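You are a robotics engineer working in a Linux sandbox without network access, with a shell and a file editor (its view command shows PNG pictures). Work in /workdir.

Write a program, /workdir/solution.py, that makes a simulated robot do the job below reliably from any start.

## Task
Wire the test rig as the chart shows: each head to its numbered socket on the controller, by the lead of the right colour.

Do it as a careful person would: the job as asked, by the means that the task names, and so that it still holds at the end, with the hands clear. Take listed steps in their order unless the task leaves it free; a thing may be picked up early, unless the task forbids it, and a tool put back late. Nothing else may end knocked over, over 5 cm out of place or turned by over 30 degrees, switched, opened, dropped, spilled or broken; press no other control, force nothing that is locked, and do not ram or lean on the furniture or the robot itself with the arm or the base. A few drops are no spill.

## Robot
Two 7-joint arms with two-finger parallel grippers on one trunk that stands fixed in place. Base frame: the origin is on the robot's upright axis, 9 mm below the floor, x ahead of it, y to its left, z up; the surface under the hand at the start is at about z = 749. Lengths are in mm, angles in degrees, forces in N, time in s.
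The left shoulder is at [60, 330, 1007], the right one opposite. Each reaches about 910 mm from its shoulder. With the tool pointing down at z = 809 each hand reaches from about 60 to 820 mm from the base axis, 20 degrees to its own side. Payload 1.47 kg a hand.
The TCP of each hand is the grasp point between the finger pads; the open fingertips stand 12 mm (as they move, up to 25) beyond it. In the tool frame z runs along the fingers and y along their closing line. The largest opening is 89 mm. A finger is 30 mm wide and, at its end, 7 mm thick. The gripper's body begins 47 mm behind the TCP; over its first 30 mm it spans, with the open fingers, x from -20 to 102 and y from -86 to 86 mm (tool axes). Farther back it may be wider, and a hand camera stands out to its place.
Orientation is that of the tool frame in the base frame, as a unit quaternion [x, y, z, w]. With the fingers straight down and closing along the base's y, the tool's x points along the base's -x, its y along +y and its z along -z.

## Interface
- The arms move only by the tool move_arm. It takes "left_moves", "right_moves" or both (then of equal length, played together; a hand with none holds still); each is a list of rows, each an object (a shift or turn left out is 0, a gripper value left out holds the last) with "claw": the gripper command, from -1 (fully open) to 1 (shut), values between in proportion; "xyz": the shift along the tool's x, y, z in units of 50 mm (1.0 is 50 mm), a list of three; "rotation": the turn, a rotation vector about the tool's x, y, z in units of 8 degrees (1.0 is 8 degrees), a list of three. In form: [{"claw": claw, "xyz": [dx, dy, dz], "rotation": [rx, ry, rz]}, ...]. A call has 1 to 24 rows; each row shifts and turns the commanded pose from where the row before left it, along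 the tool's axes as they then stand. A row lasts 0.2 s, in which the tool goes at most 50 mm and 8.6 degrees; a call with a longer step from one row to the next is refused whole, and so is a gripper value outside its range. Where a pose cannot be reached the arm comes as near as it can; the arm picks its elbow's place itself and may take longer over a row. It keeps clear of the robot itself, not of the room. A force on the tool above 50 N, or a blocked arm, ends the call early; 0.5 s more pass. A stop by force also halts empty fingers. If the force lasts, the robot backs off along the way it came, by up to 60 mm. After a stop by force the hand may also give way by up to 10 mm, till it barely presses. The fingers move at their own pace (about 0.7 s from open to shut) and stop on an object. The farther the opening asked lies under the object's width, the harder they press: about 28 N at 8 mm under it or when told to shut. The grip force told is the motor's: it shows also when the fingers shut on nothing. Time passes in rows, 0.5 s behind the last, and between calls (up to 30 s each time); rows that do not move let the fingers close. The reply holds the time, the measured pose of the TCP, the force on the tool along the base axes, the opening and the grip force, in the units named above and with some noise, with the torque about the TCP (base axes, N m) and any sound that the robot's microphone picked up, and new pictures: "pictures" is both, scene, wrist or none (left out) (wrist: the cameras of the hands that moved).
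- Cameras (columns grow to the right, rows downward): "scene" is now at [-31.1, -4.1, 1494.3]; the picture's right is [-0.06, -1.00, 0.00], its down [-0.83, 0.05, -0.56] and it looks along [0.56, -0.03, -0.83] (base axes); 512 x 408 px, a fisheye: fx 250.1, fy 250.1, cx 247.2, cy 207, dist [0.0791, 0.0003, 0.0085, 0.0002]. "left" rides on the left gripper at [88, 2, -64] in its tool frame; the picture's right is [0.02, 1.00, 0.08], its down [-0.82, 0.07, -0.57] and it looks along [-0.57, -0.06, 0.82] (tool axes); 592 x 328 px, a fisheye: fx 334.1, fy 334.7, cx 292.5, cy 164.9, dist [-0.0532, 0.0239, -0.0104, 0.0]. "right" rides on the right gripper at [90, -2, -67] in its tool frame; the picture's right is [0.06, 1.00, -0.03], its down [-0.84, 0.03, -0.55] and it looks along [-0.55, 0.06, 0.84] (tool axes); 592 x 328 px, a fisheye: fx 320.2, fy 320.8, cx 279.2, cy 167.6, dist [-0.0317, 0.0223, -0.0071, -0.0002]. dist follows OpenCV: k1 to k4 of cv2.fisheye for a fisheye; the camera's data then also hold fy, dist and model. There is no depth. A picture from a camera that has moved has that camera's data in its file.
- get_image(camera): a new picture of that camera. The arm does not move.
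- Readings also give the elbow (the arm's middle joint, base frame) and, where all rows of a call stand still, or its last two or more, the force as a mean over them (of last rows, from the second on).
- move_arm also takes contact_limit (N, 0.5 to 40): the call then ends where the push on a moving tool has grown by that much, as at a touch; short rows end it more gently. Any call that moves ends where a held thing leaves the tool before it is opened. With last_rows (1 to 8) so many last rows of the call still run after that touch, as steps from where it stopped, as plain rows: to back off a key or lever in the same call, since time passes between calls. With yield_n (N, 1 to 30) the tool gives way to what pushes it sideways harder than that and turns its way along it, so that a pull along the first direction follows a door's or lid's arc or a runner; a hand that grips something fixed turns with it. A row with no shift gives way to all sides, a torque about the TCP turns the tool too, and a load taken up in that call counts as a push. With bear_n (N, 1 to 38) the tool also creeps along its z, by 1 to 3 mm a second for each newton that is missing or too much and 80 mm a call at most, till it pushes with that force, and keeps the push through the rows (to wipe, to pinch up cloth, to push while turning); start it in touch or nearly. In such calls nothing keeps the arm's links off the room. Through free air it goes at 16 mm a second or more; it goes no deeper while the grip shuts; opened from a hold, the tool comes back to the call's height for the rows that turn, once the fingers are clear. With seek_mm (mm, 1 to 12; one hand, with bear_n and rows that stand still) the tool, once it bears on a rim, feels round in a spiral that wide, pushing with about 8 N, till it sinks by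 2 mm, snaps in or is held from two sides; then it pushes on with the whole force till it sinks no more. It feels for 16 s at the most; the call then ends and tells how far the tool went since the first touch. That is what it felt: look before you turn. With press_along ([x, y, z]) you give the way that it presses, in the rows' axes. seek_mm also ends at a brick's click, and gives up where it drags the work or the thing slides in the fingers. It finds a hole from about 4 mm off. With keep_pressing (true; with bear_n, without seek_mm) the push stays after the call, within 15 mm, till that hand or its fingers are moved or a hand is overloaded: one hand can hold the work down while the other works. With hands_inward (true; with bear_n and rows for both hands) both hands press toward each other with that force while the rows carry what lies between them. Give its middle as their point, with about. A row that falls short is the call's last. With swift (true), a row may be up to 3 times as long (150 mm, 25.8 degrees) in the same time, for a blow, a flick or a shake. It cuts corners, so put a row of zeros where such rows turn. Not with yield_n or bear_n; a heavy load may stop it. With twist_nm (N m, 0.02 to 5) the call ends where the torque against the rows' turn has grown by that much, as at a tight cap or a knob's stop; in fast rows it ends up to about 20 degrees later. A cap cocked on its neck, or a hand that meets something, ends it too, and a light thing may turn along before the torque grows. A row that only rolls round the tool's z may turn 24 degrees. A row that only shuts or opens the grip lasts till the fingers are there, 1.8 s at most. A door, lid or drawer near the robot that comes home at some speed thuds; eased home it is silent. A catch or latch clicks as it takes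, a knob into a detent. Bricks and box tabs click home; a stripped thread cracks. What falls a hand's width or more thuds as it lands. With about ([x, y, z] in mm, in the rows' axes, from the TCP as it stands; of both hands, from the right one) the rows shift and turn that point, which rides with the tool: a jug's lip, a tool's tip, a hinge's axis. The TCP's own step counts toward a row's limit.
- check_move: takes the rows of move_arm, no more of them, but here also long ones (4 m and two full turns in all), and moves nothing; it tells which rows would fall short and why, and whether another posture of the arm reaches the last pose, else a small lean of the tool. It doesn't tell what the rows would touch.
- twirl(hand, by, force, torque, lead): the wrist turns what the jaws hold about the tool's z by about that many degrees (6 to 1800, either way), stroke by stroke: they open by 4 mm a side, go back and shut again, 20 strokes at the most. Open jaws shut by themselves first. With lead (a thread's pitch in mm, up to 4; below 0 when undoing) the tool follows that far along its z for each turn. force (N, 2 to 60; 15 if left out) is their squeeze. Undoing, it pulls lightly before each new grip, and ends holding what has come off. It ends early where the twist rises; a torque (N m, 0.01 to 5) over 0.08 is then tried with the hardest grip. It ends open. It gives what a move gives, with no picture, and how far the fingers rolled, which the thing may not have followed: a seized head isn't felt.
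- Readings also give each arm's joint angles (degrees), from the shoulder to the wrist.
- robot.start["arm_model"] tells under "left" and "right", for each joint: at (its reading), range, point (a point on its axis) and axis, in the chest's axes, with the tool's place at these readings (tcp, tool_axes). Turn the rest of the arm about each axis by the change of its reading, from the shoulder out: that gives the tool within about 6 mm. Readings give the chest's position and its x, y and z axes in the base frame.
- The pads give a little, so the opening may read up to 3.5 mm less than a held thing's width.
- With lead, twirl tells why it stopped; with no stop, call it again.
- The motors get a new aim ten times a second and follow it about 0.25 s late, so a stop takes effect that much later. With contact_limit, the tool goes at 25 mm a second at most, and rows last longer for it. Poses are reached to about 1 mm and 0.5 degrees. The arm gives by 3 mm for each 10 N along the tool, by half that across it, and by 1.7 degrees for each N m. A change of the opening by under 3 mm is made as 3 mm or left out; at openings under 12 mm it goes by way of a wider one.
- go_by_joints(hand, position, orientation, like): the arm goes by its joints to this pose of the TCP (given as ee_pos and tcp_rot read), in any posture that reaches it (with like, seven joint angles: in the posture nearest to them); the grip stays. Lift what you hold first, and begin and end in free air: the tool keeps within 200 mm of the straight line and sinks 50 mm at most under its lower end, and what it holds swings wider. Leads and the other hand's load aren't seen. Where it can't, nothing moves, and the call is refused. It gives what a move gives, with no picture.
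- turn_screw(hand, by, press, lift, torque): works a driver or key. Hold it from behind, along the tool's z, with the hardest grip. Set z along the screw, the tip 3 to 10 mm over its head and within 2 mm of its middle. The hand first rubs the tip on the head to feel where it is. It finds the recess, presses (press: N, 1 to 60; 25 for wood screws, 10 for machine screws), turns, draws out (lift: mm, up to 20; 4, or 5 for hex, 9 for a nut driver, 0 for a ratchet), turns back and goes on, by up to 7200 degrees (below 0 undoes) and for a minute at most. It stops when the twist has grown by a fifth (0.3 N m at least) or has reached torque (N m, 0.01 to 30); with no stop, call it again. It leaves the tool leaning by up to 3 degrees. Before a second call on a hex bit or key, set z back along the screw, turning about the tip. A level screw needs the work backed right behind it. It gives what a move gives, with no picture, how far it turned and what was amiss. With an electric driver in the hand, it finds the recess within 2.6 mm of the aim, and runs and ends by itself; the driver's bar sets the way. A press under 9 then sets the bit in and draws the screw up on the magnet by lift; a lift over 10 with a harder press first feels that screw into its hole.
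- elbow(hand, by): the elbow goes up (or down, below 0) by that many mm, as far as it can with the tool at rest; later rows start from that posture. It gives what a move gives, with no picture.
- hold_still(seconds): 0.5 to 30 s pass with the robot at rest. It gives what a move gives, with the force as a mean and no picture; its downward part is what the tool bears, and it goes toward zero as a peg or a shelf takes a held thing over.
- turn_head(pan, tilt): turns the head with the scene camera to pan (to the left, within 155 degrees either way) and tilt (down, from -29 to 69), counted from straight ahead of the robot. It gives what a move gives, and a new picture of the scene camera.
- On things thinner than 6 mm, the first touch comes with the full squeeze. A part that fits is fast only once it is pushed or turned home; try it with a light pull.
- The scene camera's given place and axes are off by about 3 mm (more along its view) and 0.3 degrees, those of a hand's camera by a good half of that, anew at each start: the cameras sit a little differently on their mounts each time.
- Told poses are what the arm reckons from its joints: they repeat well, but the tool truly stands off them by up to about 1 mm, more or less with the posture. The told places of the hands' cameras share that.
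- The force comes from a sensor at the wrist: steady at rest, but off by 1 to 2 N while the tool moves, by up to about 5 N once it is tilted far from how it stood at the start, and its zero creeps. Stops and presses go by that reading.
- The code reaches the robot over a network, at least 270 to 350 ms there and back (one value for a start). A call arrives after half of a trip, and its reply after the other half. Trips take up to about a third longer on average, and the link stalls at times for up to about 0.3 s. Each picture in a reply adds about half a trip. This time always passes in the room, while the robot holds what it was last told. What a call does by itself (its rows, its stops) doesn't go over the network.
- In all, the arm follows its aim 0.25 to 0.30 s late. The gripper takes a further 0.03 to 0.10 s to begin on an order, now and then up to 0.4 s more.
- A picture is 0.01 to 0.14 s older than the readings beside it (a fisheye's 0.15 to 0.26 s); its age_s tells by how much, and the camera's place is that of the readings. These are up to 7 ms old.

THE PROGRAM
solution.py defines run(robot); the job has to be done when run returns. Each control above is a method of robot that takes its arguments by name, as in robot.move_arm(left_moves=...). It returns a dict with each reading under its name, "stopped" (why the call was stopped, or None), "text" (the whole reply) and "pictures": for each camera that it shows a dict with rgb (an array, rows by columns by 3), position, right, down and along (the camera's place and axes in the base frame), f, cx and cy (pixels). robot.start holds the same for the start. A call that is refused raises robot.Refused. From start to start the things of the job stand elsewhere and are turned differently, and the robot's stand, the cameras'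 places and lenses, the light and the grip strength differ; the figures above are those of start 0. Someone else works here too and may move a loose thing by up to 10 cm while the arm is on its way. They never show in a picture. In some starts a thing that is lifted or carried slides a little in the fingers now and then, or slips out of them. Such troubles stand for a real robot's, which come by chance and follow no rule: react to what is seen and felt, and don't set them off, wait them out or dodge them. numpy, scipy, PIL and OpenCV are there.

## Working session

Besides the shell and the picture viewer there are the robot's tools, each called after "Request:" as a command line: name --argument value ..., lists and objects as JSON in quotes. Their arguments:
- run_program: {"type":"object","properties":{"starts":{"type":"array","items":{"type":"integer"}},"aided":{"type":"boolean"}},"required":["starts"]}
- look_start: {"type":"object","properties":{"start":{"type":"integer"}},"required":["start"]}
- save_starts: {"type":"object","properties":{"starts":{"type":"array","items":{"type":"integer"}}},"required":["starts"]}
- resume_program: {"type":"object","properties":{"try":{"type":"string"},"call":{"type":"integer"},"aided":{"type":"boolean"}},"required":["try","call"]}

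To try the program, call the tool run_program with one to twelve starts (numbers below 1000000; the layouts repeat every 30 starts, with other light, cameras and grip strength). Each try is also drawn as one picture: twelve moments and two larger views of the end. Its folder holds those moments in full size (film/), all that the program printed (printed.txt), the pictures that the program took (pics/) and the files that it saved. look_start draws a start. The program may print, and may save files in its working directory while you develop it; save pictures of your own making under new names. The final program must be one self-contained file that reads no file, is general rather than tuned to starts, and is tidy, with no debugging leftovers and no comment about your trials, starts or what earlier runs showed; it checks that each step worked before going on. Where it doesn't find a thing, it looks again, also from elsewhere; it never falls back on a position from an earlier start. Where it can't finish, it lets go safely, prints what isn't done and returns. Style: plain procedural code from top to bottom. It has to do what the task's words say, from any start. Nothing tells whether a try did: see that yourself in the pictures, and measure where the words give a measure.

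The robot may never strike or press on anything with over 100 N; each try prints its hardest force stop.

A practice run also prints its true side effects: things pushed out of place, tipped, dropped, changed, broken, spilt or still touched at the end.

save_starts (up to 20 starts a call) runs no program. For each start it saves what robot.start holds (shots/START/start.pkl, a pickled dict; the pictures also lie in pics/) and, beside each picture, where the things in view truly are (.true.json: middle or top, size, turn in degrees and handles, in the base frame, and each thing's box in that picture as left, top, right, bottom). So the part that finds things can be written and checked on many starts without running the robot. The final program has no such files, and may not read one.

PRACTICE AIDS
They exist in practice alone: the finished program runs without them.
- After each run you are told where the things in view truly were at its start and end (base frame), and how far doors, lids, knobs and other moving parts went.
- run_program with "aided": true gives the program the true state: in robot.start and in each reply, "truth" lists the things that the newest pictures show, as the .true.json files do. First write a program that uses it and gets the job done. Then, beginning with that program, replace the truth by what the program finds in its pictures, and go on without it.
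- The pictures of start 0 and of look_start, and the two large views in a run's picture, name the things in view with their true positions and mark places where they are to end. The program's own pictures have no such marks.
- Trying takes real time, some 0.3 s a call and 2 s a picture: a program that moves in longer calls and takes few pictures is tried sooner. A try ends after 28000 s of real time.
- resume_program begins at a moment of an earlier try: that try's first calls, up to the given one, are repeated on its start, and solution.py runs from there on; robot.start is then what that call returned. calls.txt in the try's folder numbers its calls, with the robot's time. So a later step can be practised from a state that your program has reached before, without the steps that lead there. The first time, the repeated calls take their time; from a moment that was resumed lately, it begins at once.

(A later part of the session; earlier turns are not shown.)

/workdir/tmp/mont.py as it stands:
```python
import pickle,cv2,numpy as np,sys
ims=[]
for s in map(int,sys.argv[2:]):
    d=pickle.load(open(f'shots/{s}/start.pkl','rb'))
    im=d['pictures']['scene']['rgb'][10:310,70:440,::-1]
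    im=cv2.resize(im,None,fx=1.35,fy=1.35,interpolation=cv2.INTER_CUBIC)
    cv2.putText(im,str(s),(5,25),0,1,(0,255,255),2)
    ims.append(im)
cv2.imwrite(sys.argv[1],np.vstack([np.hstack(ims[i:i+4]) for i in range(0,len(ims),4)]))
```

View /workdir/tmp/a.png

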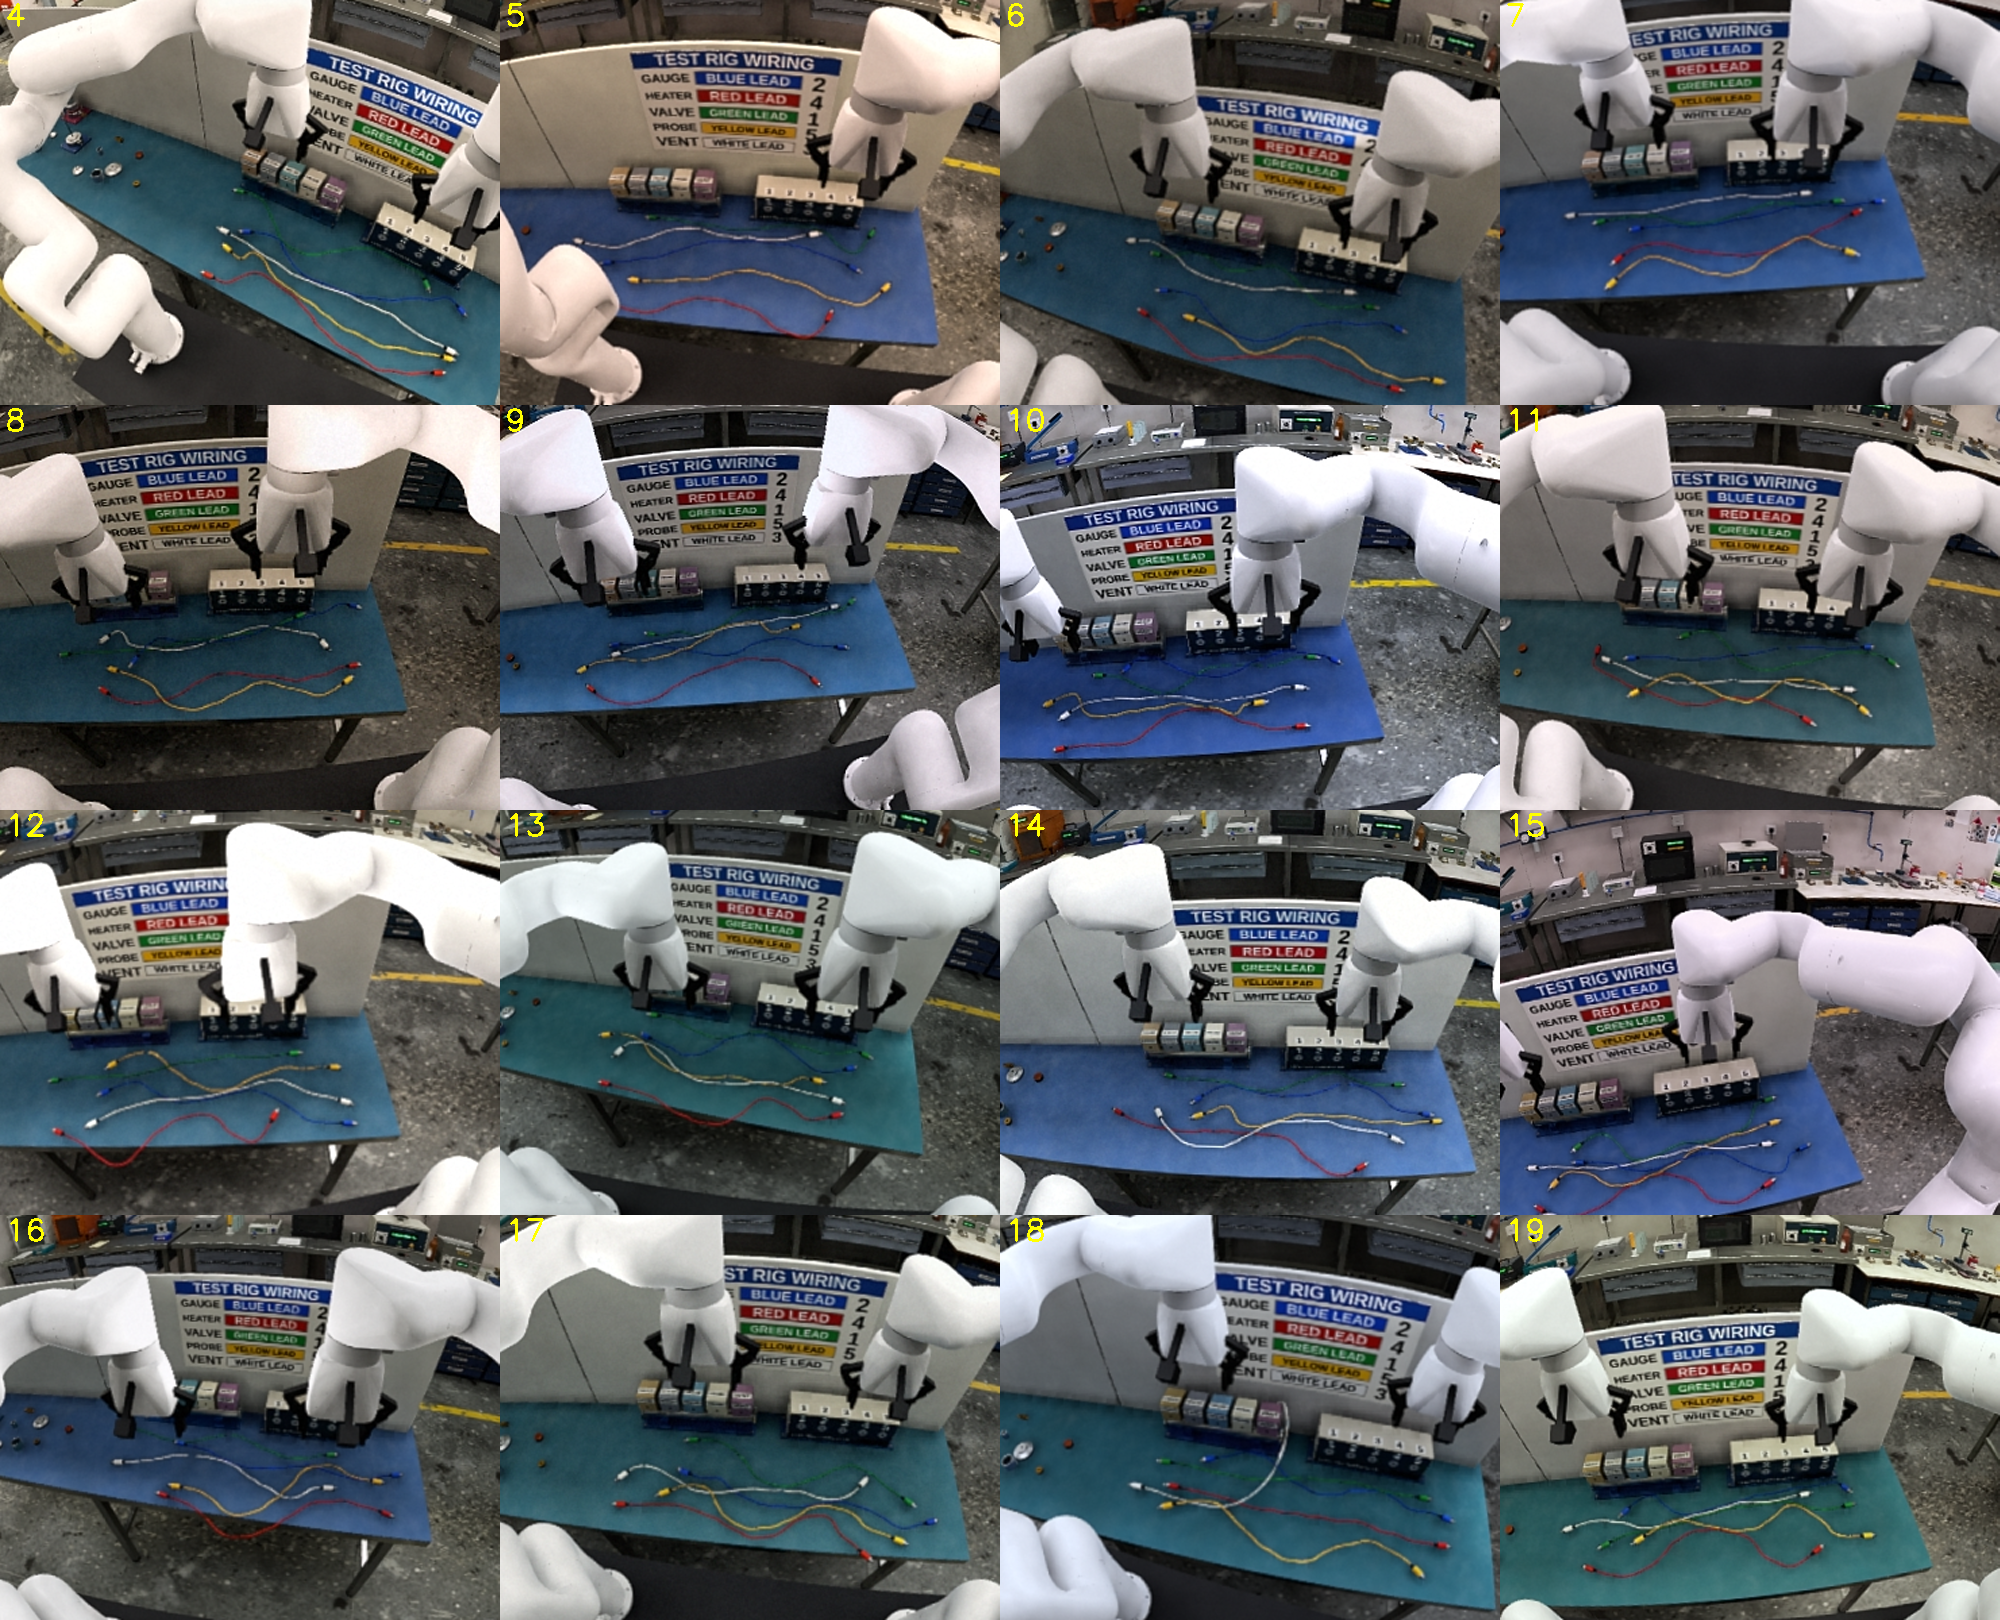

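```bash
cd /workdir; python3 tmp/mont.py tmp/a.png 20 21 22 23 24 25 26 27 28 29 0 1
python3 - <<'E'
import json,glob,pickle
for s in range(20,30):
    T={}
    for c in ['scene','left','right']:
        for t in json.load(open(f'/workdir/shots/{s}/pics/000_{c}.true.json'))['things']:
            if 'plug' in t['name']: T[(t['name'],tuple(t['centre']))]=t
    print(s,list(T.values())[0]['size'],' '.join(f"{k[0][0]}({k[1][0]:.0f},{k[1][1]:.0f},{k[1][2]:.0f},{t['yaw']:.0f},{t.get('tilt')})" for k,t in T.items()))
for s in range(30):
    d=pickle.load(open(f'shots/{s}/start.pkl','rb'))
    print(s,d['left_ee_pos'],d['right_ee_pos'],d['head pan, tilt'],[(p['rgb'].shape[:2],p['f']) for c,p in d['pictures'].items()])
E
```

```text
20 [13.0, 13.0, 46.0] b(566,439,742,6,90) b(549,-151,742,27,90) r(354,274,742,-14,90) r(409,-309,742,172,90) g(520,268,742,-13,90) g(630,-313,742,-110,90) y(577,281,742,-159,90) y(504,-298,742,32,90) w(539,403,742,-176,90) w(345,-74,742,-94,90)
21 [14.0, 14.0, 49.0] b(568,462,738,-49,90) b(592,-155,738,-171,90) r(348,328,738,-113,90) r(403,-253,738,-16,90) g(526,276,738,174,90) g(450,-364,738,-28,90) y(479,257,738,9,90) y(542,-393,738,-21,90) w(423,325,738,171,90) w(442,-304,738,3,90)
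22 [14.0, 14.0, 49.0] b(491,373,746,-16,90) b(604,-232,746,-145,90) r(467,537,746,177,90) r(399,-51,746,157,90) g(590,390,746,-47,90) g(512,-215,746,-27,90) y(456,355,746,-1,90) y(446,-304,746,179,90) w(538,543,746,180,90) w(536,-116,746,0,90)
23 [13.0, 13.0, 47.0] b(446,340,741,-173,90) b(475,-287,741,-46,89) r(311,324,741,-35,90) r(261,-280,741,-176,90) g(497,422,741,175,90) g(467,-230,741,-2,90) y(355,323,741,-175,90) y(416,-267,741,154,90) w(415,437,741,-173,90) w(501,-208,741,4,90)
24 [14.0, 14.0, 48.0] b(455,350,753,-176,90) b(499,-235,753,6,90) r(344,407,753,-16,90) r(232,-204,753,145,90) g(490,243,753,-167,90) g(371,-336,753,-172,90) y(311,250,753,-179,90) y(328,-408,753,2,90) w(352,265,753,-26,90) w(284,-283,753,155,90)
25 [14.0, 14.0, 49.0] b(389,355,748,9,90) b(492,-294,748,-176,90) r(266,533,748,15,90) r(338,-74,748,-111,90) g(417,498,748,-170,90) g(532,-151,748,10,90) y(487,397,748,-174,90) y(439,-233,748,155,90) w(367,417,748,-123,90) w(413,-203,748,7,90)
26 [14.0, 14.0, 49.0] b(451,442,745,-18,90) b(550,-160,745,-137,90) r(311,608,745,-131,90) r(415,33,745,-4,90) g(499,438,745,166,90) g(439,-150,745,-34,90) y(291,423,745,-123,90) y(357,-195,745,179,90) w(391,568,745,171,90) w(480,-27,745,10,90)
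27 [13.0, 13.0, 47.0] b(399,209,740,-157,90) b(498,-369,740,-58,90) r(298,234,740,-164,90) r(270,-375,740,-123,90) g(509,398,740,163,90) g(418,-231,740,-162,89) y(371,277,740,-9,90) y(305,-323,740,162,90) w(437,315,740,-179,90) w(445,-343,740,1,90)
28 [14.0, 14.0, 49.0] b(525,205,738,-8,90) b(544,-410,738,-44,90) r(377,373,738,18,90) r(332,-220,738,-7,90) g(578,272,738,-177,90) g(528,-335,738,-148,90) y(429,187,738,-17,90) y(468,-460,738,-162,90) w(492,350,738,176,90) w(449,-306,738,-4,90)
29 [13.0, 13.0, 46.0] b(512,270,741,-153,90) b(512,-319,741,172,89) r(268,448,741,36,90) r(352,-166,741,-136,90) g(458,269,741,-170,90) g(561,-377,741,9,90) y(371,273,741,-129,89) y(420,-355,741,22,90) w(420,402,741,-30,90) w(453,-200,741,-120,90)
0 [378.7, 100.2, 1073.5] [414.4, -205.9, 1041.3] [-3.3, 56.0] [((408, 512), 250.1), ((328, 592), 320.2), ((328, 592), 334.1)]
1 [449.5, 287.9, 1051.0] [382.9, -81.4, 1121.5] [3.3, 57.8] [((408, 512), 255.6), ((328, 592), 312.7), ((328, 592), 300.1)]
2 [354.0, 167.2, 1122.6] [378.5, -101.0, 1132.8] [-4.2, 54.0] [((408, 512), 277.2), ((328, 592), 289.2), ((328, 592), 297.2)]
3 [347.6, 180.2, 1109.6] [376.5, -107.3, 1087.4] [14.1, 60.4] [((408, 512), 261.3), ((328, 592), 311.1), ((328, 592), 313.1)]
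4 [414.5, 206.0, 1067.7] [373.3, -119.4, 1075.7] [26.2, 60.5] [((408, 512), 253.1), ((328, 592), 308.7), ((328, 592), 318.6)]
5 [277.9, 666.3, 1077.9] [379.1, -97.0, 1072.0] [8.9, 62.5] [((408, 512), 259.8), ((328, 592), 313.2), ((328, 592), 326.5)]
6 [406.9, 221.1, 1116.3] [378.3, -100.2, 1077.8] [9.5, 50.6] [((408, 512), 269.1), ((328, 592), 307.7), ((328, 592), 297.7)]
7 [403.2, 226.8, 1088.4] [386.6, -61.2, 1074.9] [2.5, 60.3] [((408, 512), 264.3), ((328, 592), 296.6), ((328, 592), 308.0)]
8 [410.7, 212.3, 1023.8] [378.6, -99.6, 1111.2] [-5.8, 58.6] [((408, 512), 266.0), ((328, 592), 321.6), ((328, 592), 328.7)]
9 [373.8, 116.2, 1119.2] [391.6, -245.0, 1110.6] [-10.5, 58.3] [((408, 512), 250.5), ((328, 592), 307.6), ((328, 592), 308.6)]
10 [421.9, 351.3, 1047.3] [386.9, -54.0, 1093.4] [-4.7, 50.5] [((408, 512), 259.4), ((328, 592), 299.8), ((328, 592), 312.4)]
11 [333.0, 206.9, 1123.4] [383.0, -79.8, 1083.2] [11.2, 55.1] [((408, 512), 256.8), ((328, 592), 323.7), ((328, 592), 318.2)]
12 [454.4, 209.5, 1062.5] [381.4, -89.2, 1091.5] [-9.3, 55.6] [((408, 512), 277.5), ((328, 592), 325.3), ((328, 592), 324.4)]
13 [420.3, 192.9, 1058.2] [374.1, -116.8, 1106.2] [7.7, 54.1] [((408, 512), 255.7), ((328, 592), 318.6), ((328, 592), 330.9)]
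14 [408.3, 217.9, 1094.5] [447.4, -117.2, 1042.0] [5.0, 49.4] [((408, 512), 262.6), ((328, 592), 305.6), ((328, 592), 297.2)]
15 [393.9, 383.5, 1073.6] [462.8, -1.6, 1046.3] [-9.0, 45.5] [((408, 512), 245.6), ((328, 592), 306.9), ((328, 592), 316.0)]
16 [398.8, 234.4, 1074.5] [383.7, -76.4, 1112.7] [6.8, 50.8] [((408, 512), 256.7), ((328, 592), 334.1), ((328, 592), 326.0)]
17 [369.5, 130.0, 1101.0] [429.4, -172.1, 1028.1] [8.4, 60.9] [((408, 512), 261.9), ((328, 592), 302.1), ((328, 592), 283.2)]
18 [395.6, 240.2, 1077.7] [438.1, -147.7, 1042.1] [16.8, 56.7] [((408, 512), 272.2), ((328, 592), 287.5), ((328, 592), 289.4)]
19 [392.3, 245.9, 1106.8] [442.0, -137.0, 1025.0] [-2.7, 52.0] [((408, 512), 256.0), ((328, 592), 320.8), ((328, 592), 312.4)]
20 [429.3, 173.3, 1067.6] [372.2, -121.4, 1086.6] [-6.0, 50.8] [((408, 512), 264.0), ((328, 592), 318.7), ((328, 592), 291.1)]
21 [337.7, 197.5, 1131.1] [442.0, -136.2, 1035.3] [-10.8, 59.5] [((408, 512), 260.5), ((328, 592), 302.7), ((328, 592), 298.6)]
22 [371.8, 275.4, 1104.5] [487.7, -86.7, 1087.7] [2.0, 45.1] [((408, 512), 244.6), ((328, 592), 287.2), ((328, 592), 300.7)]
23 [413.3, 208.0, 1073.1] [374.1, -115.3, 1079.7] [14.4, 62.7] [((408, 512), 251.8), ((328, 592), 317.2), ((328, 592), 305.7)]
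24 [431.5, 166.7, 1071.9] [458.0, -206.5, 1037.1] [-7.3, 58.3] [((408, 512), 271.3), ((328, 592), 313.6), ((328, 592), 322.9)]
25 [460.1, 372.5, 1126.3] [384.0, -76.5, 1059.4] [-0.4, 60.5] [((408, 512), 250.7), ((328, 592), 306.7), ((328, 592), 300.1)]
26 [413.2, 489.9, 1091.4] [462.0, -18.1, 1081.4] [12.2, 59.3] [((408, 512), 253.1), ((328, 592), 325.6), ((328, 592), 306.8)]
27 [370.3, 127.8, 1090.9] [367.0, -136.7, 1103.5] [-23.0, 56.5] [((408, 512), 268.8), ((328, 592), 286.4), ((328, 592), 317.7)]
28 [361.0, 151.9, 1101.9] [429.5, -172.4, 1033.7] [-1.8, 52.4] [((408, 512), 277.9), ((328, 592), 334.8), ((328, 592), 317.3)]
29 [415.9, 202.7, 1041.9] [415.9, -203.7, 1066.5] [14.9, 63.3] [((408, 512), 269.7), ((328, 592), 288.3), ((328, 592), 303.8)]
```

View /workdir/tmp/a.png

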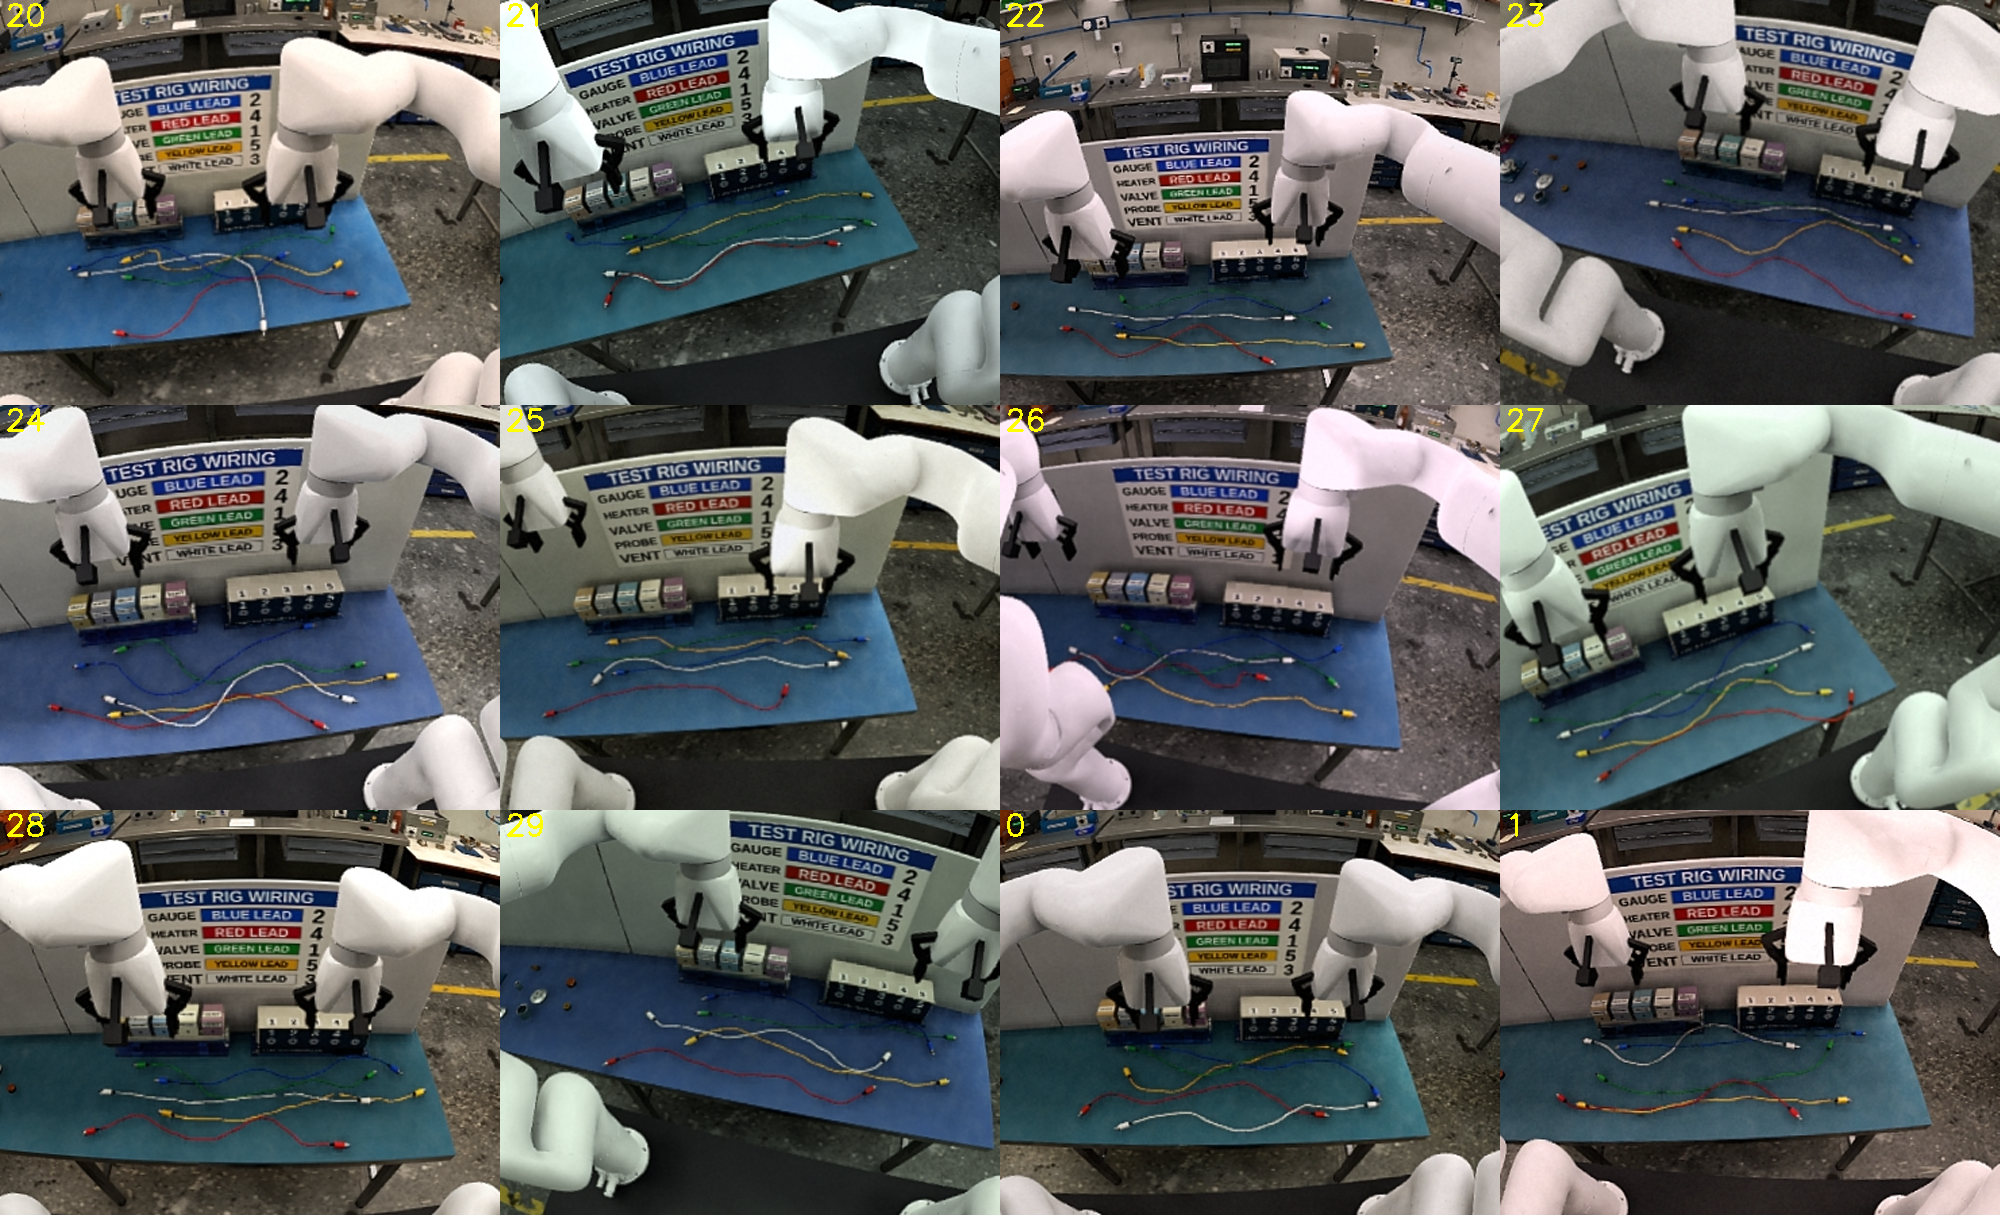

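```bash
cd /workdir; mkdir -p dev; cat > dev/base.py <<'E'
import numpy as np
import cv2
import pickle
from scipy.spatial.transform import Rotation as Rot


def unit(v):
    v = np.asarray(v, float)
    return v / np.linalg.norm(v, axis=-1, keepdims=True)


def cam_axes(pic):
    return np.array([pic["right"], pic["down"], pic["along"]], float)


def project(pic, points):
    q = (np.asarray(points, float) - pic["position"]) @ cam_axes(pic).T
    r = np.hypot(q[..., 0], q[..., 1]) + 1e-9
    t = np.arctan2(r, q[..., 2])
    k, s = pic["dist"], np.minimum(t, 1.3) ** 2
    d = t * (1 + s * (k[0] + s * (k[1] + s * (k[2] + s * k[3])))) / r
    return np.stack([pic["f"] * q[..., 0] * d + pic["cx"], pic["fy"] * q[..., 1] * d + pic["cy"]], -1)


def rays(pic, pixels):
    p = (np.asarray(pixels, float) - [pic["cx"], pic["cy"]]) / [pic["f"], pic["fy"]]
    d = np.hypot(p[..., 0], p[..., 1]) + 1e-9
    t, k = d.copy(), pic["dist"]
    for _ in range(12):
        s = t * t
        t = d / (1 + s * (k[0] + s * (k[1] + s * (k[2] + s * k[3]))))
    return np.stack([p[..., 0] / d * np.sin(t), p[..., 1] / d * np.sin(t), np.cos(t)], -1) @ cam_axes(pic)


def on_plane(pic, pixels, point, normal=(0, 0, 1.0)):
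    r = rays(pic, pixels)
    return pic["position"] + r * (((np.asarray(point) - pic["position"]) @ normal) / (r @ np.asarray(normal)))[..., None]


def sample(pic, points, image=None):
    uv = project(pic, points).astype(np.float32)
    return cv2.remap(pic["rgb"] if image is None else image, uv[..., 0], uv[..., 1], cv2.INTER_CUBIC)


def tool_axes(heading, lean=0.0):
    """Fingers down, camera side behind; heading turns about the vertical, lean tips the fingers forward."""
    return (Rot.from_euler("z", heading, degrees=True) * Rot.from_euler("y", 180 - lean, degrees=True)).as_matrix()


S = {}


def pose(hand):
    return np.array(S["now"][hand + "_ee_pos"], float), Rot.from_quat(S["now"][hand + "_tcp_rot"]).as_matrix()


def rows_to(p, R, q, Q, n):
    turn = Rot.from_matrix(R.T @ Q).as_rotvec() / n
    rows = []
    for _ in range(n):
        rows.append({"xyz": (R.T @ (q - p) / n / 50).tolist(), "rotation": (np.degrees(turn) / 8).tolist()})
        R = R @ Rot.from_rotvec(turn).as_matrix()
    return rows


def go(robot, goals, step=45, claw=None, pictures=None, **kw):
    n = 1
    for h, (q, Q) in goals.items():
        p, R = pose(h)
        n = max(n, int(np.ceil(np.linalg.norm(np.asarray(q) - p) / step)), int(np.ceil(np.degrees(Rot.from_matrix(R.T @ Q).magnitude()) / 8)))
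    rows = {h: rows_to(*pose(h), np.asarray(q, float), Q, n) for h, (q, Q) in goals.items()}
    if claw is not None:
        for h in rows:
            rows[h][0]["claw"] = claw
    for i in range(0, n, 24):
        a = dict(kw)
        if pictures and i + 24 >= n:
            a["pictures"] = pictures
        S["now"] = robot.move_arm(**{h + "_moves": r[i:i + 24] for h, r in rows.items()}, **a)
        if S["now"]["stopped"]:
            print("STOP", S["now"]["stopped"])
            break
    for h, (q, Q) in goals.items():
        p, R = pose(h)
        print("t", S["now"]["time"], h, "at", p, "err", np.round(p - q, 1), np.round(np.degrees(Rot.from_matrix(R @ Q.T).as_rotvec()), 2), "F", S["now"][h + "_ft_force"], "open", S["now"][h + "_opening"], S["now"][h + "_finger_force"], "J", S["now"][h + "_joint angles"])
    return S["now"]


def keep(name, reply):
    pickle.dump(dict(reply), open(name + ".pkl", "wb"))
E
cat > tmp/t.py <<'E'
import sys; sys.path.insert(0,'dev')
from base import *
d=pickle.load(open('shots/0/start.pkl','rb'))['pictures']
def tri(obs):
    A=np.zeros((3,3));b=np.zeros(3)
    for p,uv in obs:
        r=rays(p,np.array(uv,float));M=np.eye(3)-np.outer(r,r);A+=M;b+=M@p['position']
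    return np.linalg.solve(A,b)
print(tri([(d['scene'],(90+419/2.5,30+355/2.5)),(d['right'],(362,212))]))
print(tri([(d['scene'],(90+564/2.5,30+355/2.5)),(d['right'],(188,199))]))
print(tri([(d['left'],(285,222)),(d['right'],(458,229))]))
print(tri([(d['left'],(280,258)),(d['right'],(478,258))]))
print(tri([(d['scene'],(90+419/2.5,30+322/2.5)),(d['right'],(366,248))]))
E
python3 tmp/t.py
```

```text
[578.97091613 -77.66893482 812.51354481]
[ 574.5886981  -297.50198394  804.6456194 ]
[596.90377382  73.30308952 830.07075308]
[592.80204481  73.86906072 892.90520563]
[600.22475237 -77.9289944  857.37791667]
```

```bash
cd /workdir; cat > dev/exp1.py <<'E'


def run(robot):
    S["now"] = robot.start
    r = go(robot, {"left": ([330, 520, 1050], tool_axes(0)), "right": ([330, -520, 1050], tool_axes(0))})
    r = robot.turn_head(pan=0, tilt=45); keep("s0", r)
    print(r["text"])
    r = go(robot, {"left": ([470, 190, 930], tool_axes(0, 15)), "right": ([470, -190, 930], tool_axes(0, 15))}, pictures="both"); keep("s1", r)
    print(r["text"])
    r = go(robot, {"left": ([490, 190, 840], tool_axes(0, 30)), "right": ([490, -190, 840], tool_axes(0, 30))}, pictures="both"); keep("s2", r)
    r = go(robot, {"left": ([530, 230, 830], tool_axes(0, 10)), "right": ([530, -130, 830], tool_axes(0, 10))}, pictures="wrist"); keep("s3", r)
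    r = go(robot, {"left": ([530, 230, 830], tool_axes(0, 10)), "right": ([530, -130, 830], tool_axes(0, 10))}, claw=0.68, pictures="wrist"); keep("s4", r)
    r = go(robot, {"left": ([493, 271, 830], tool_axes(28, 0)), "right": ([526, -327, 830], tool_axes(-123, 0))}, claw=-1, pictures="both"); keep("s5", r)
    r = go(robot, {"left": ([493, 271, 790], tool_axes(28, 0)), "right": ([526, -327, 790], tool_axes(-33, 0))}, claw=0, pictures="wrist"); keep("s6", r)
    r = go(robot, {"left": ([580, 190, 1000], tool_axes(0, -15)), "right": ([580, -190, 1000], tool_axes(0, -15))}, claw=-1, pictures="wrist"); keep("s7", r)
    r = go(robot, {"left": ([450, 190, 1000], tool_axes(-90, 50)), "right": ([450, -100, 900], tool_axes(0, 0))}, pictures="both"); keep("s8", r)
    r = go(robot, {"right": ([450, -100, 900], tool_axes(0, 0))}, claw=0.68)
    r = robot.get_image(camera="left"); keep("s9", r); print(r.keys(), r["text"])
    r = go(robot, {"right": ([450, -100, 900], tool_axes(90, 0))})
    r = robot.get_image(camera="left"); keep("s10", r)
    print(robot.check_move(right_moves=[{"xyz": [-3, 0, 0]}, {"xyz": [-30, 0, 0]}]))
E
cat dev/base.py dev/exp1.py > solution.py
```

```text
(no output)
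```

Request:
run_program --starts '[0]' --aided true

```text
start 0: the program ran to its end; ended at 36 s after 15 calls; force stops 1, the hardest at 50 N; side effects: none; picture: runs/004_start0/film.png
truly, at the start (base frame, mm): blue lead middle [502.0, -119.0, 752.0]; blue plug middle [575.0, 196.0, 756.0], turned 166.0 degrees; blue plug middle [387.0, -391.0, 756.0], turned -70.0 degrees; red lead middle [408.0, 73.0, 752.0]; red plug middle [379.0, 374.0, 756.0], turned -132.0 degrees; red plug middle [335.0, -227.0, 756.0], turned 169.0 degrees; green lead middle [520.0, -33.0, 753.0]; green plug middle [574.0, 269.0, 756.0], turned 159.0 degrees; green plug middle [552.0, -353.0, 756.0], turned 0.0 degrees; yellow lead middle [494.0, -15.0, 753.0]; yellow plug middle [493.0, 271.0, 756.0], turned -62.0 degrees; yellow plug middle [526.0, -327.0, 756.0], turned -33.0 degrees; white lead middle [342.0, -52.0, 753.0]; white plug middle [330.0, 262.0, 756.0], turned -161.0 degrees; white plug middle [354.0, -370.0, 756.0], turned 3.0 degrees
truly, at the end (base frame, mm): blue lead middle [502.0, -119.0, 752.0]; blue plug middle [575.0, 196.0, 756.0], turned 166.0 degrees; blue plug middle [387.0, -391.0, 756.0], turned -70.0 degrees; red lead middle [408.0, 73.0, 752.0]; red plug middle [379.0, 374.0, 756.0], turned -132.0 degrees; red plug middle [335.0, -227.0, 756.0], turned 169.0 degrees; green lead middle [520.0, -33.0, 753.0]; green plug middle [574.0, 269.0, 756.0], turned 159.0 degrees; green plug middle [552.0, -353.0, 756.0], turned 0.0 degrees; yellow lead middle [494.0, -15.0, 753.0]; yellow plug middle [493.0, 271.0, 756.0], turned -62.0 degrees; yellow plug middle [526.0, -327.0, 756.0], turned -33.0 degrees; white lead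 middle [342.0, -52.0, 753.0]; white plug middle [330.0, 262.0, 756.0], turned -161.0 degrees; white plug middle [354.0, -370.0, 756.0], turned 3.0 degrees
 would fall short': 'row 2 (row 2: joint 7 at its end (1 is at the shoulder); short by 1478.0 mm and 0.0 degrees; no clear posture reaches the last pose from here)', 'truth': [{'name': 'blue lead', 'centre': [502.0, -119.0, 752.0], 'corners': [[434.0, -372.0, 754.0], [570.0, 175.0, 756.0], [570.0, 175.0, 756.0], [408.0, -384.0, 756.0]], 'top_z': 756.0}, {'name': 'blue plug', 'centre': [575.0, 196.0, 756.0], 'size': [14.0, 14.0, 48.0], 'yaw': 166.0, 'tilt': 90, 'foot_top_z': [748.0, 764.0]}, {'name': 'blue plug', 'centre': [387.0, -391.0, 756.0], 'size': [14.0, 14.0, 48.0], 'yaw': -70.0, 'tilt': 90, 'foot_top_z': [748.0, 764.0]}, {'name': 'red lead', 'centre': [408.0, 73.0, 752.0], 'corners': [[340.0, -205.0, 756.0], [416.0, 339.0, 754.0], [396.0, 359.0, 756.0], [340.0, -205.0, 756.0]], 'top_z': 756.0}, {'name': 'red plug', 'centre': [379.0, 374.0, 756.0], 'size': [14.0, 14.0, 48.0], 'yaw': -132.0, 'tilt': 90, 'foot_top_z': [748.0, 764.0]}, {'name': 'red plug', 'centre': [335.0, -227.0, 756.0], 'size': [14.0, 14.0, 48.0], 'yaw': 169.0, 'tilt': 90, 'foot_top_z': [748.0, 764.0]}, {'name': 'green lead', 'centre': [520.0, -33.0, 753.0], 'corners': [[552.0, -330.0, 756.0], [552.0, -330.0, 756.0], [566.0, 248.0, 756.0], [566.0, 248.0, 756.0]], 'top_z': 758.0}, {'name': 'green plug', 'centre': [574.0, 269.0, 756.0], 'size': [14.0, 14.0, 48.0], 'yaw': 159.0, 'tilt': 90, 'foot_top_z': [748.0, 764.0]}, {'name': 'green plug', 'centre': [552.0, -353.0, 756.0], 'size': [14.0, 14.0, 48.0], 'yaw': 0.0, 'tilt': 90, 'foot_top_z': [748.0, 764.0]}, {'name': 'yellow lead', 'centre': [494.0, -15.0, 753.0], 'corners': [[536.0, -307.0, 756.0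], [536.0, -307.0, 756.0], [473.0, 261.0, 756.0], [446.0, 242.0, 754.0]], 'top_z': 757.0}, {'name': 'yellow plug', 'centre': [493.0, 271.0, 756.0], 'size': [14.0, 14.0, 48.0], 'yaw': -62.0, 'tilt': 90, 'foot_top_z': [748.0, 764.0]}, {'name': 'yellow plug', 'centre': [526.0, -327.0, 756.0], 'size': [14.0, 14.0, 48.0], 'yaw': -33.0, 'tilt': 89, 'foot_top_z': [747.0, 764.0]}, {'name': 'white lead', 'centre': [342.0, -52.0, 753.0], 'corners': [[352.0, -348.0, 756.0], [352.0, -348.0, 756.0], [337.0, 241.0, 756.0], [337.0, 241.0, 756.0]], 'top_z': 756.0}, {'name': 'white plug', 'centre': [330.0, 262.0, 756.0], 'size': [14.0, 14.0, 48.0], 'yaw': -161.0, 'tilt': 90, 'foot_top_z': [748.0, 764.0]}, {'name': 'white plug', 'centre': [354.0, -370.0, 756.0], 'size': [14.0, 14.0, 48.0], 'yaw': 3.0, 'tilt': 90, 'foot_top_z': [748.0, 764.0]}], 'pictures': {}}
```

```bash
cd /workdir; cut -c1-330 runs/004_start0/printed.txt | head -90; ls runs/004_start0 runs/004_start0/pics; cut -c1-200 runs/004_start0/calls.txt
```

```text
t 3.5 left at [ 329.8  519.3 1050.3] err [-0.2 -0.7  0.3] [0. 0. 0.] F [0.2, -0.1, -0.1] open 88.8 0.0 J [50.9, -65.2, -48.6, 126.0, -44.5, 103.8, -167.8]
t 3.5 right at [ 330.6 -519.8 1049.6] err [ 0.6  0.2 -0.4] [-0.11  0.   -0.  ] F [0.1, 0.3, 0.0] open 88.8 0.1 J [51.6, -65.8, -48.7, 125.9, -45.0, 104.3, -167.3]
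time: 4.9
left_ee_pos: [329.8, 519.4, 1050.4]
left_tcp_rot: [0.0, 1.0, -0.001, 0.0]
left_ft_force: [0.4, -0.1, 0.1]
left_moment: [0.02, 0.05, 0.0]
left_opening: 88.8
left_finger_force: 0.1
left_joint angles: [50.9, -65.2, -48.6, 126.0, -44.5, 103.8, -167.8]
left_elbow: [-68.1, 550.0, 1161.0]
right_ee_pos: [330.6, -519.8, 1049.5]
right_tcp_rot: [0.0, 1.0, -0.001, 0.0]
right_ft_force: [0.1, 0.2, -0.3]
right_moment: [-0.03, 0.0, 0.0]
right_opening: 88.8
right_finger_force: 0.0
right_joint angles: [51.6, -65.8, -48.7, 125.9, -45.0, 104.3, -167.3]
right_elbow: [-66.0, -553.1, 1158.8]
chest position: [-0.2, 0.0, 1007.1]
chest axes: [[1.0, 0.0, 0.0], [0.0, 1.0, 0.0], [0.0, 0.0, 1.0]]
head pan, tilt: [0.1, 45.0]
t 8.5 left at [469.8 191.  930.2] err [-0.2  1.   0.2] [-0.13 -0.17  0.1 ] F [0.3, -0.3, -0.4] open 88.8 0.1 J [88.8, -31.2, -63.6, 139.1, -46.5, 50.5, -125.4]
t 8.5 right at [ 469.7 -190.   931.2] err [-0.3  0.   1.2] [ 0.24 -0.17 -0.08] F [0.4, -0.2, 0.0] open 88.8 0.0 J [89.9, -32.3, -64.2, 138.8, -47.4, 51.4, -124.8]
time: 8.5
left_ee_pos: [469.8, 191.0, 930.2]
left_tcp_rot: [-0.001, 0.991, -0.001, 0.132]
left_ft_force: [0.3, -0.3, -0.4]
left_moment: [0.04, 0.02, 0.01]
left_opening: 88.8
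left_finger_force: 0.1
left_joint angles: [88.8, -31.2, -63.6, 139.1, -46.5, 50.5, -125.4]
left_elbow: [103.9, 463.1, 1270.0]
right_ee_pos: [469.7, -190.0, 931.2]
right_tcp_rot: [0.001, 0.991, 0.002, 0.132]
right_ft_force: [0.4, -0.2, 0.0]
right_moment: [0.03, 0.05, 0.01]
right_opening: 88.8
right_finger_force: 0.0
right_joint angles: [89.9, -32.3, -64.2, 138.8, -47.4, 51.4, -124.8]
right_elbow: [107.2, -467.1, 1266.9]
left joints allow a turn about the tool's z of: [60.0, -330.0]
right joints allow a turn about the tool's z of: [320.0, -60.0]
chest position: [-0.1, -0.1, 1007.1]
chest axes: [[1.0, 0.0, -0.0001], [0.0, 1.0, 0.0001], [0.0001, -0.0001, 1.0]]
head pan, tilt: [0.1, 45.0]
t 10.5 left at [490.2 190.2 839.9] err [ 0.2  0.2 -0.1] [ 0.06  0.45 -0.22] F [0.5, -0.7, -0.4] open 88.8 0.1 J [91.5, 3.7, -78.9, 148.7, -60.6, 3.5, -106.8]
t 10.5 right at [ 490.4 -189.3  839.6] err [ 0.4  0.7 -0.4] [ 0.06  0.45 -0.22] F [0.1, 1.0, 0.2] open 88.8 0.2 J [96.1, 5.0, -83.1, 149.3, -56.7, 2.5, -109.4]
t 12.5 left at [529.3 229.4 830. ] err [-0.7 -0.6  0. ] [-0.33 -0.21 -0.14] F [0.4, -0.9, -0.1] open 88.8 0.1 J [55.3, 11.8, -42.1, 134.5, 12.4, 27.2, -176.2]
t 12.5 right at [ 529.3 -130.   829.6] err [-0.7  0.  -0.4] [-0.14 -0.33  0.33] F [-0.2, 0.2, 0.3] open 88.8 0.1 J [58.9, 16.6, -34.8, 127.5, 9.8, 29.8, -162.4]
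t 14.4 left at [530.6 230.2 830. ] err [0.6 0.2 0. ] [ 0.45 -0.33  0.15] F [0.7, -0.2, -0.3] open 14.1 0.1 J [55.9, 12.2, -42.6, 134.3, 11.2, 27.2, -174.7]
t 14.4 right at [ 529.8 -129.7  830.2] err [-0.2  0.3  0.2] [ 0.01  0.13 -0.11] F [0.7, 0.1, 0.2] open 13.5 0.0 J [58.7, 16.8, -34.7, 127.0, 10.1, 30.5, -162.3]
STOP stopped in row 13 (right hand): the force on the tool passed its limit at 50 N (the readings are from after the stop); the commanded pose is now the measured one
t 17.9 left at [505.4 257.8 830.5] err [ 12.4 -13.2   0.5] [ 0.92 -2.73 -9.  ] F [0.5, 0.0, -0.3] open 88.5 0.1 J [55.9, 10.3, -46.2, 133.8, 10.5, 36.8, -159.0]
t 17.9 right at [ 515.1 -247.2  827.4] err [-10.9  79.8  -2.6] [-4.68 -3.21 44.34] F [-3.4, -0.8, 1.2] open 87.9 0.0 J [64.6, 14.6, -53.0, 132.7, 13.2, 35.2, -99.0]
t 20.4 left at [493.2 270.7 789.4] err [ 0.2 -0.3 -0.6] [-0.25 -0.42  0.02] F [0.2, -0.3, 0.1] open 44.4 0.0 J [51.2, 16.1, -42.5, 135.4, 20.0, 33.8, -158.8]
t 20.4 right at [ 526.4 -324.9  789.4] err [ 0.4  2.1 -0.6] [0.57 0.31 0.59] F [-3.8, 1.1, 1.7] open 45.3 0.3 J [36.9, 20.3, -36.3, 128.2, 20.9, 37.3, -162.2]
STOP stopped in row 6 (right hand): the arm was blocked; the commanded pose is now the measured one
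t 23.6 left at [564.9 205.3 961.3] err [-15.1  15.3 -38.7] [ 0.89 -3.05  4.97] F [0.0, 0.1, 0.2] open 88.8 0.3 J [44.1, 23.8, -38.9, 90.6, 16.3, 83.0, -172.6]
t 23.6 right at [ 554.9 -216.6  957.3] err [-25.1 -26.6 -42.7] [-1.14 -2.   -6.9 ] F [-0.1, 0.0, 0.3] open 88.8 0.1 J [37.9, 20.5, -31.5, 93.5, 12.8, 82.1, -169.5]
t 27.5 left at [481.9 193.  989.7] err [ 31.9   3.  -10.3] [13.96 14.71 24.95] F [0.9, 0.8, -1.6] open 88.8 0.0 J [-58.9, 117.7, 129.9, 127.9, -79.1, 104.1, -175.2]
t 27.5 right at [ 471.5 -125.3  912.8] err [ 21.5 -25.3  12.8] [-0.11  2.75 -1.6 ] F [0.5, 0.4, 0.1] open 88.8 0.0 J [51.8, 3.9, -26.2, 121.6, 3.3, 57.6, -154.6]
t 29.5 right at [450.2 -99.7 900.2] err [0.2 0.3 0.2] [ 0.11 -0.11  0.23] F [0.2, 0.0, 0.5] open 14.4 0.1 J [54.1, 1.6, -23.7, 126.9, 0.9, 51.5, -150.4]
dict_keys(['stopped', 'text', 'taken', 'truth', 'pictures']) taken
t 35.0 right at [ 450.5 -100.   899.5] err [ 0.5  0.  -0.5] [  0.24   0.08 -12.09] F [0.7, 0.3, 0.3] open 14.4 0.0 J [-36.5, 98.4, 115.7, 119.5, -84.5, 116.3, -175.6]
{'stopped': None, 'text': 'right hand would fall short: row 2 (row 2: joint 7 at its end (1 is at the shoulder); short by 1478.0 mm and 0.0 degrees; no clear posture reaches the last pose from here)', 'right hand would fall short': 'row 2 (row 2: joint 7 at its end (1 is at the shoulder); short by 1478.0 mm and 0.0 degrees; no c
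runs/004_start0:
calls.txt
film
film.png
pics
printed.txt
s0.pkl
s1.pkl
s10.pkl
s2.pkl
s3.pkl
s4.pkl
s5.pkl
s6.pkl
s7.pkl
s8.pkl
s9.pkl
solution.py

runs/004_start0/pics:
000_left.json
000_left.png
000_right.json
000_right.png
000_scene.json
000_scene.png
002_scene.json
002_scene.png
003_left.json
003_left.png
003_right.json
003_right.png
003_scene.json
003_scene.png
004_left.json
004_left.png
004_right.json
004_right.png
004_scene.json
004_scene.png
005_left.json
005_left.png
005_right.json
005_right.png
006_left.json
006_left.png
006_right.json
006_right.png
007_left.json
007_left.png
007_right.json
007_right.png
007_scene.json
007_scene.png
008_left.json
008_left.png
008_right.json
008_right.png
009_left.json
009_left.png
009_right.json
009_right.png
011_left.json
011_left.png
011_right.json
011_right.png
011_scene.json
011_scene.png
013_left.json
013_left.png
016_left.json
016_left.png
1 3.5 s move_arm
2 4.9 s turn_head
3 8.5 s move_arm
4 10.5 s move_arm
5 12.5 s move_arm
6 14.4 s move_arm
7 17.9 s move_arm
8 20.4 s move_arm
9 23.6 s move_arm
10 27.5 s move_arm
11 29.5 s move_arm
12 29.8 s get_image
13 35.0 s move_arm
14 35.3 s get_image
15 35.8 s check_move
```

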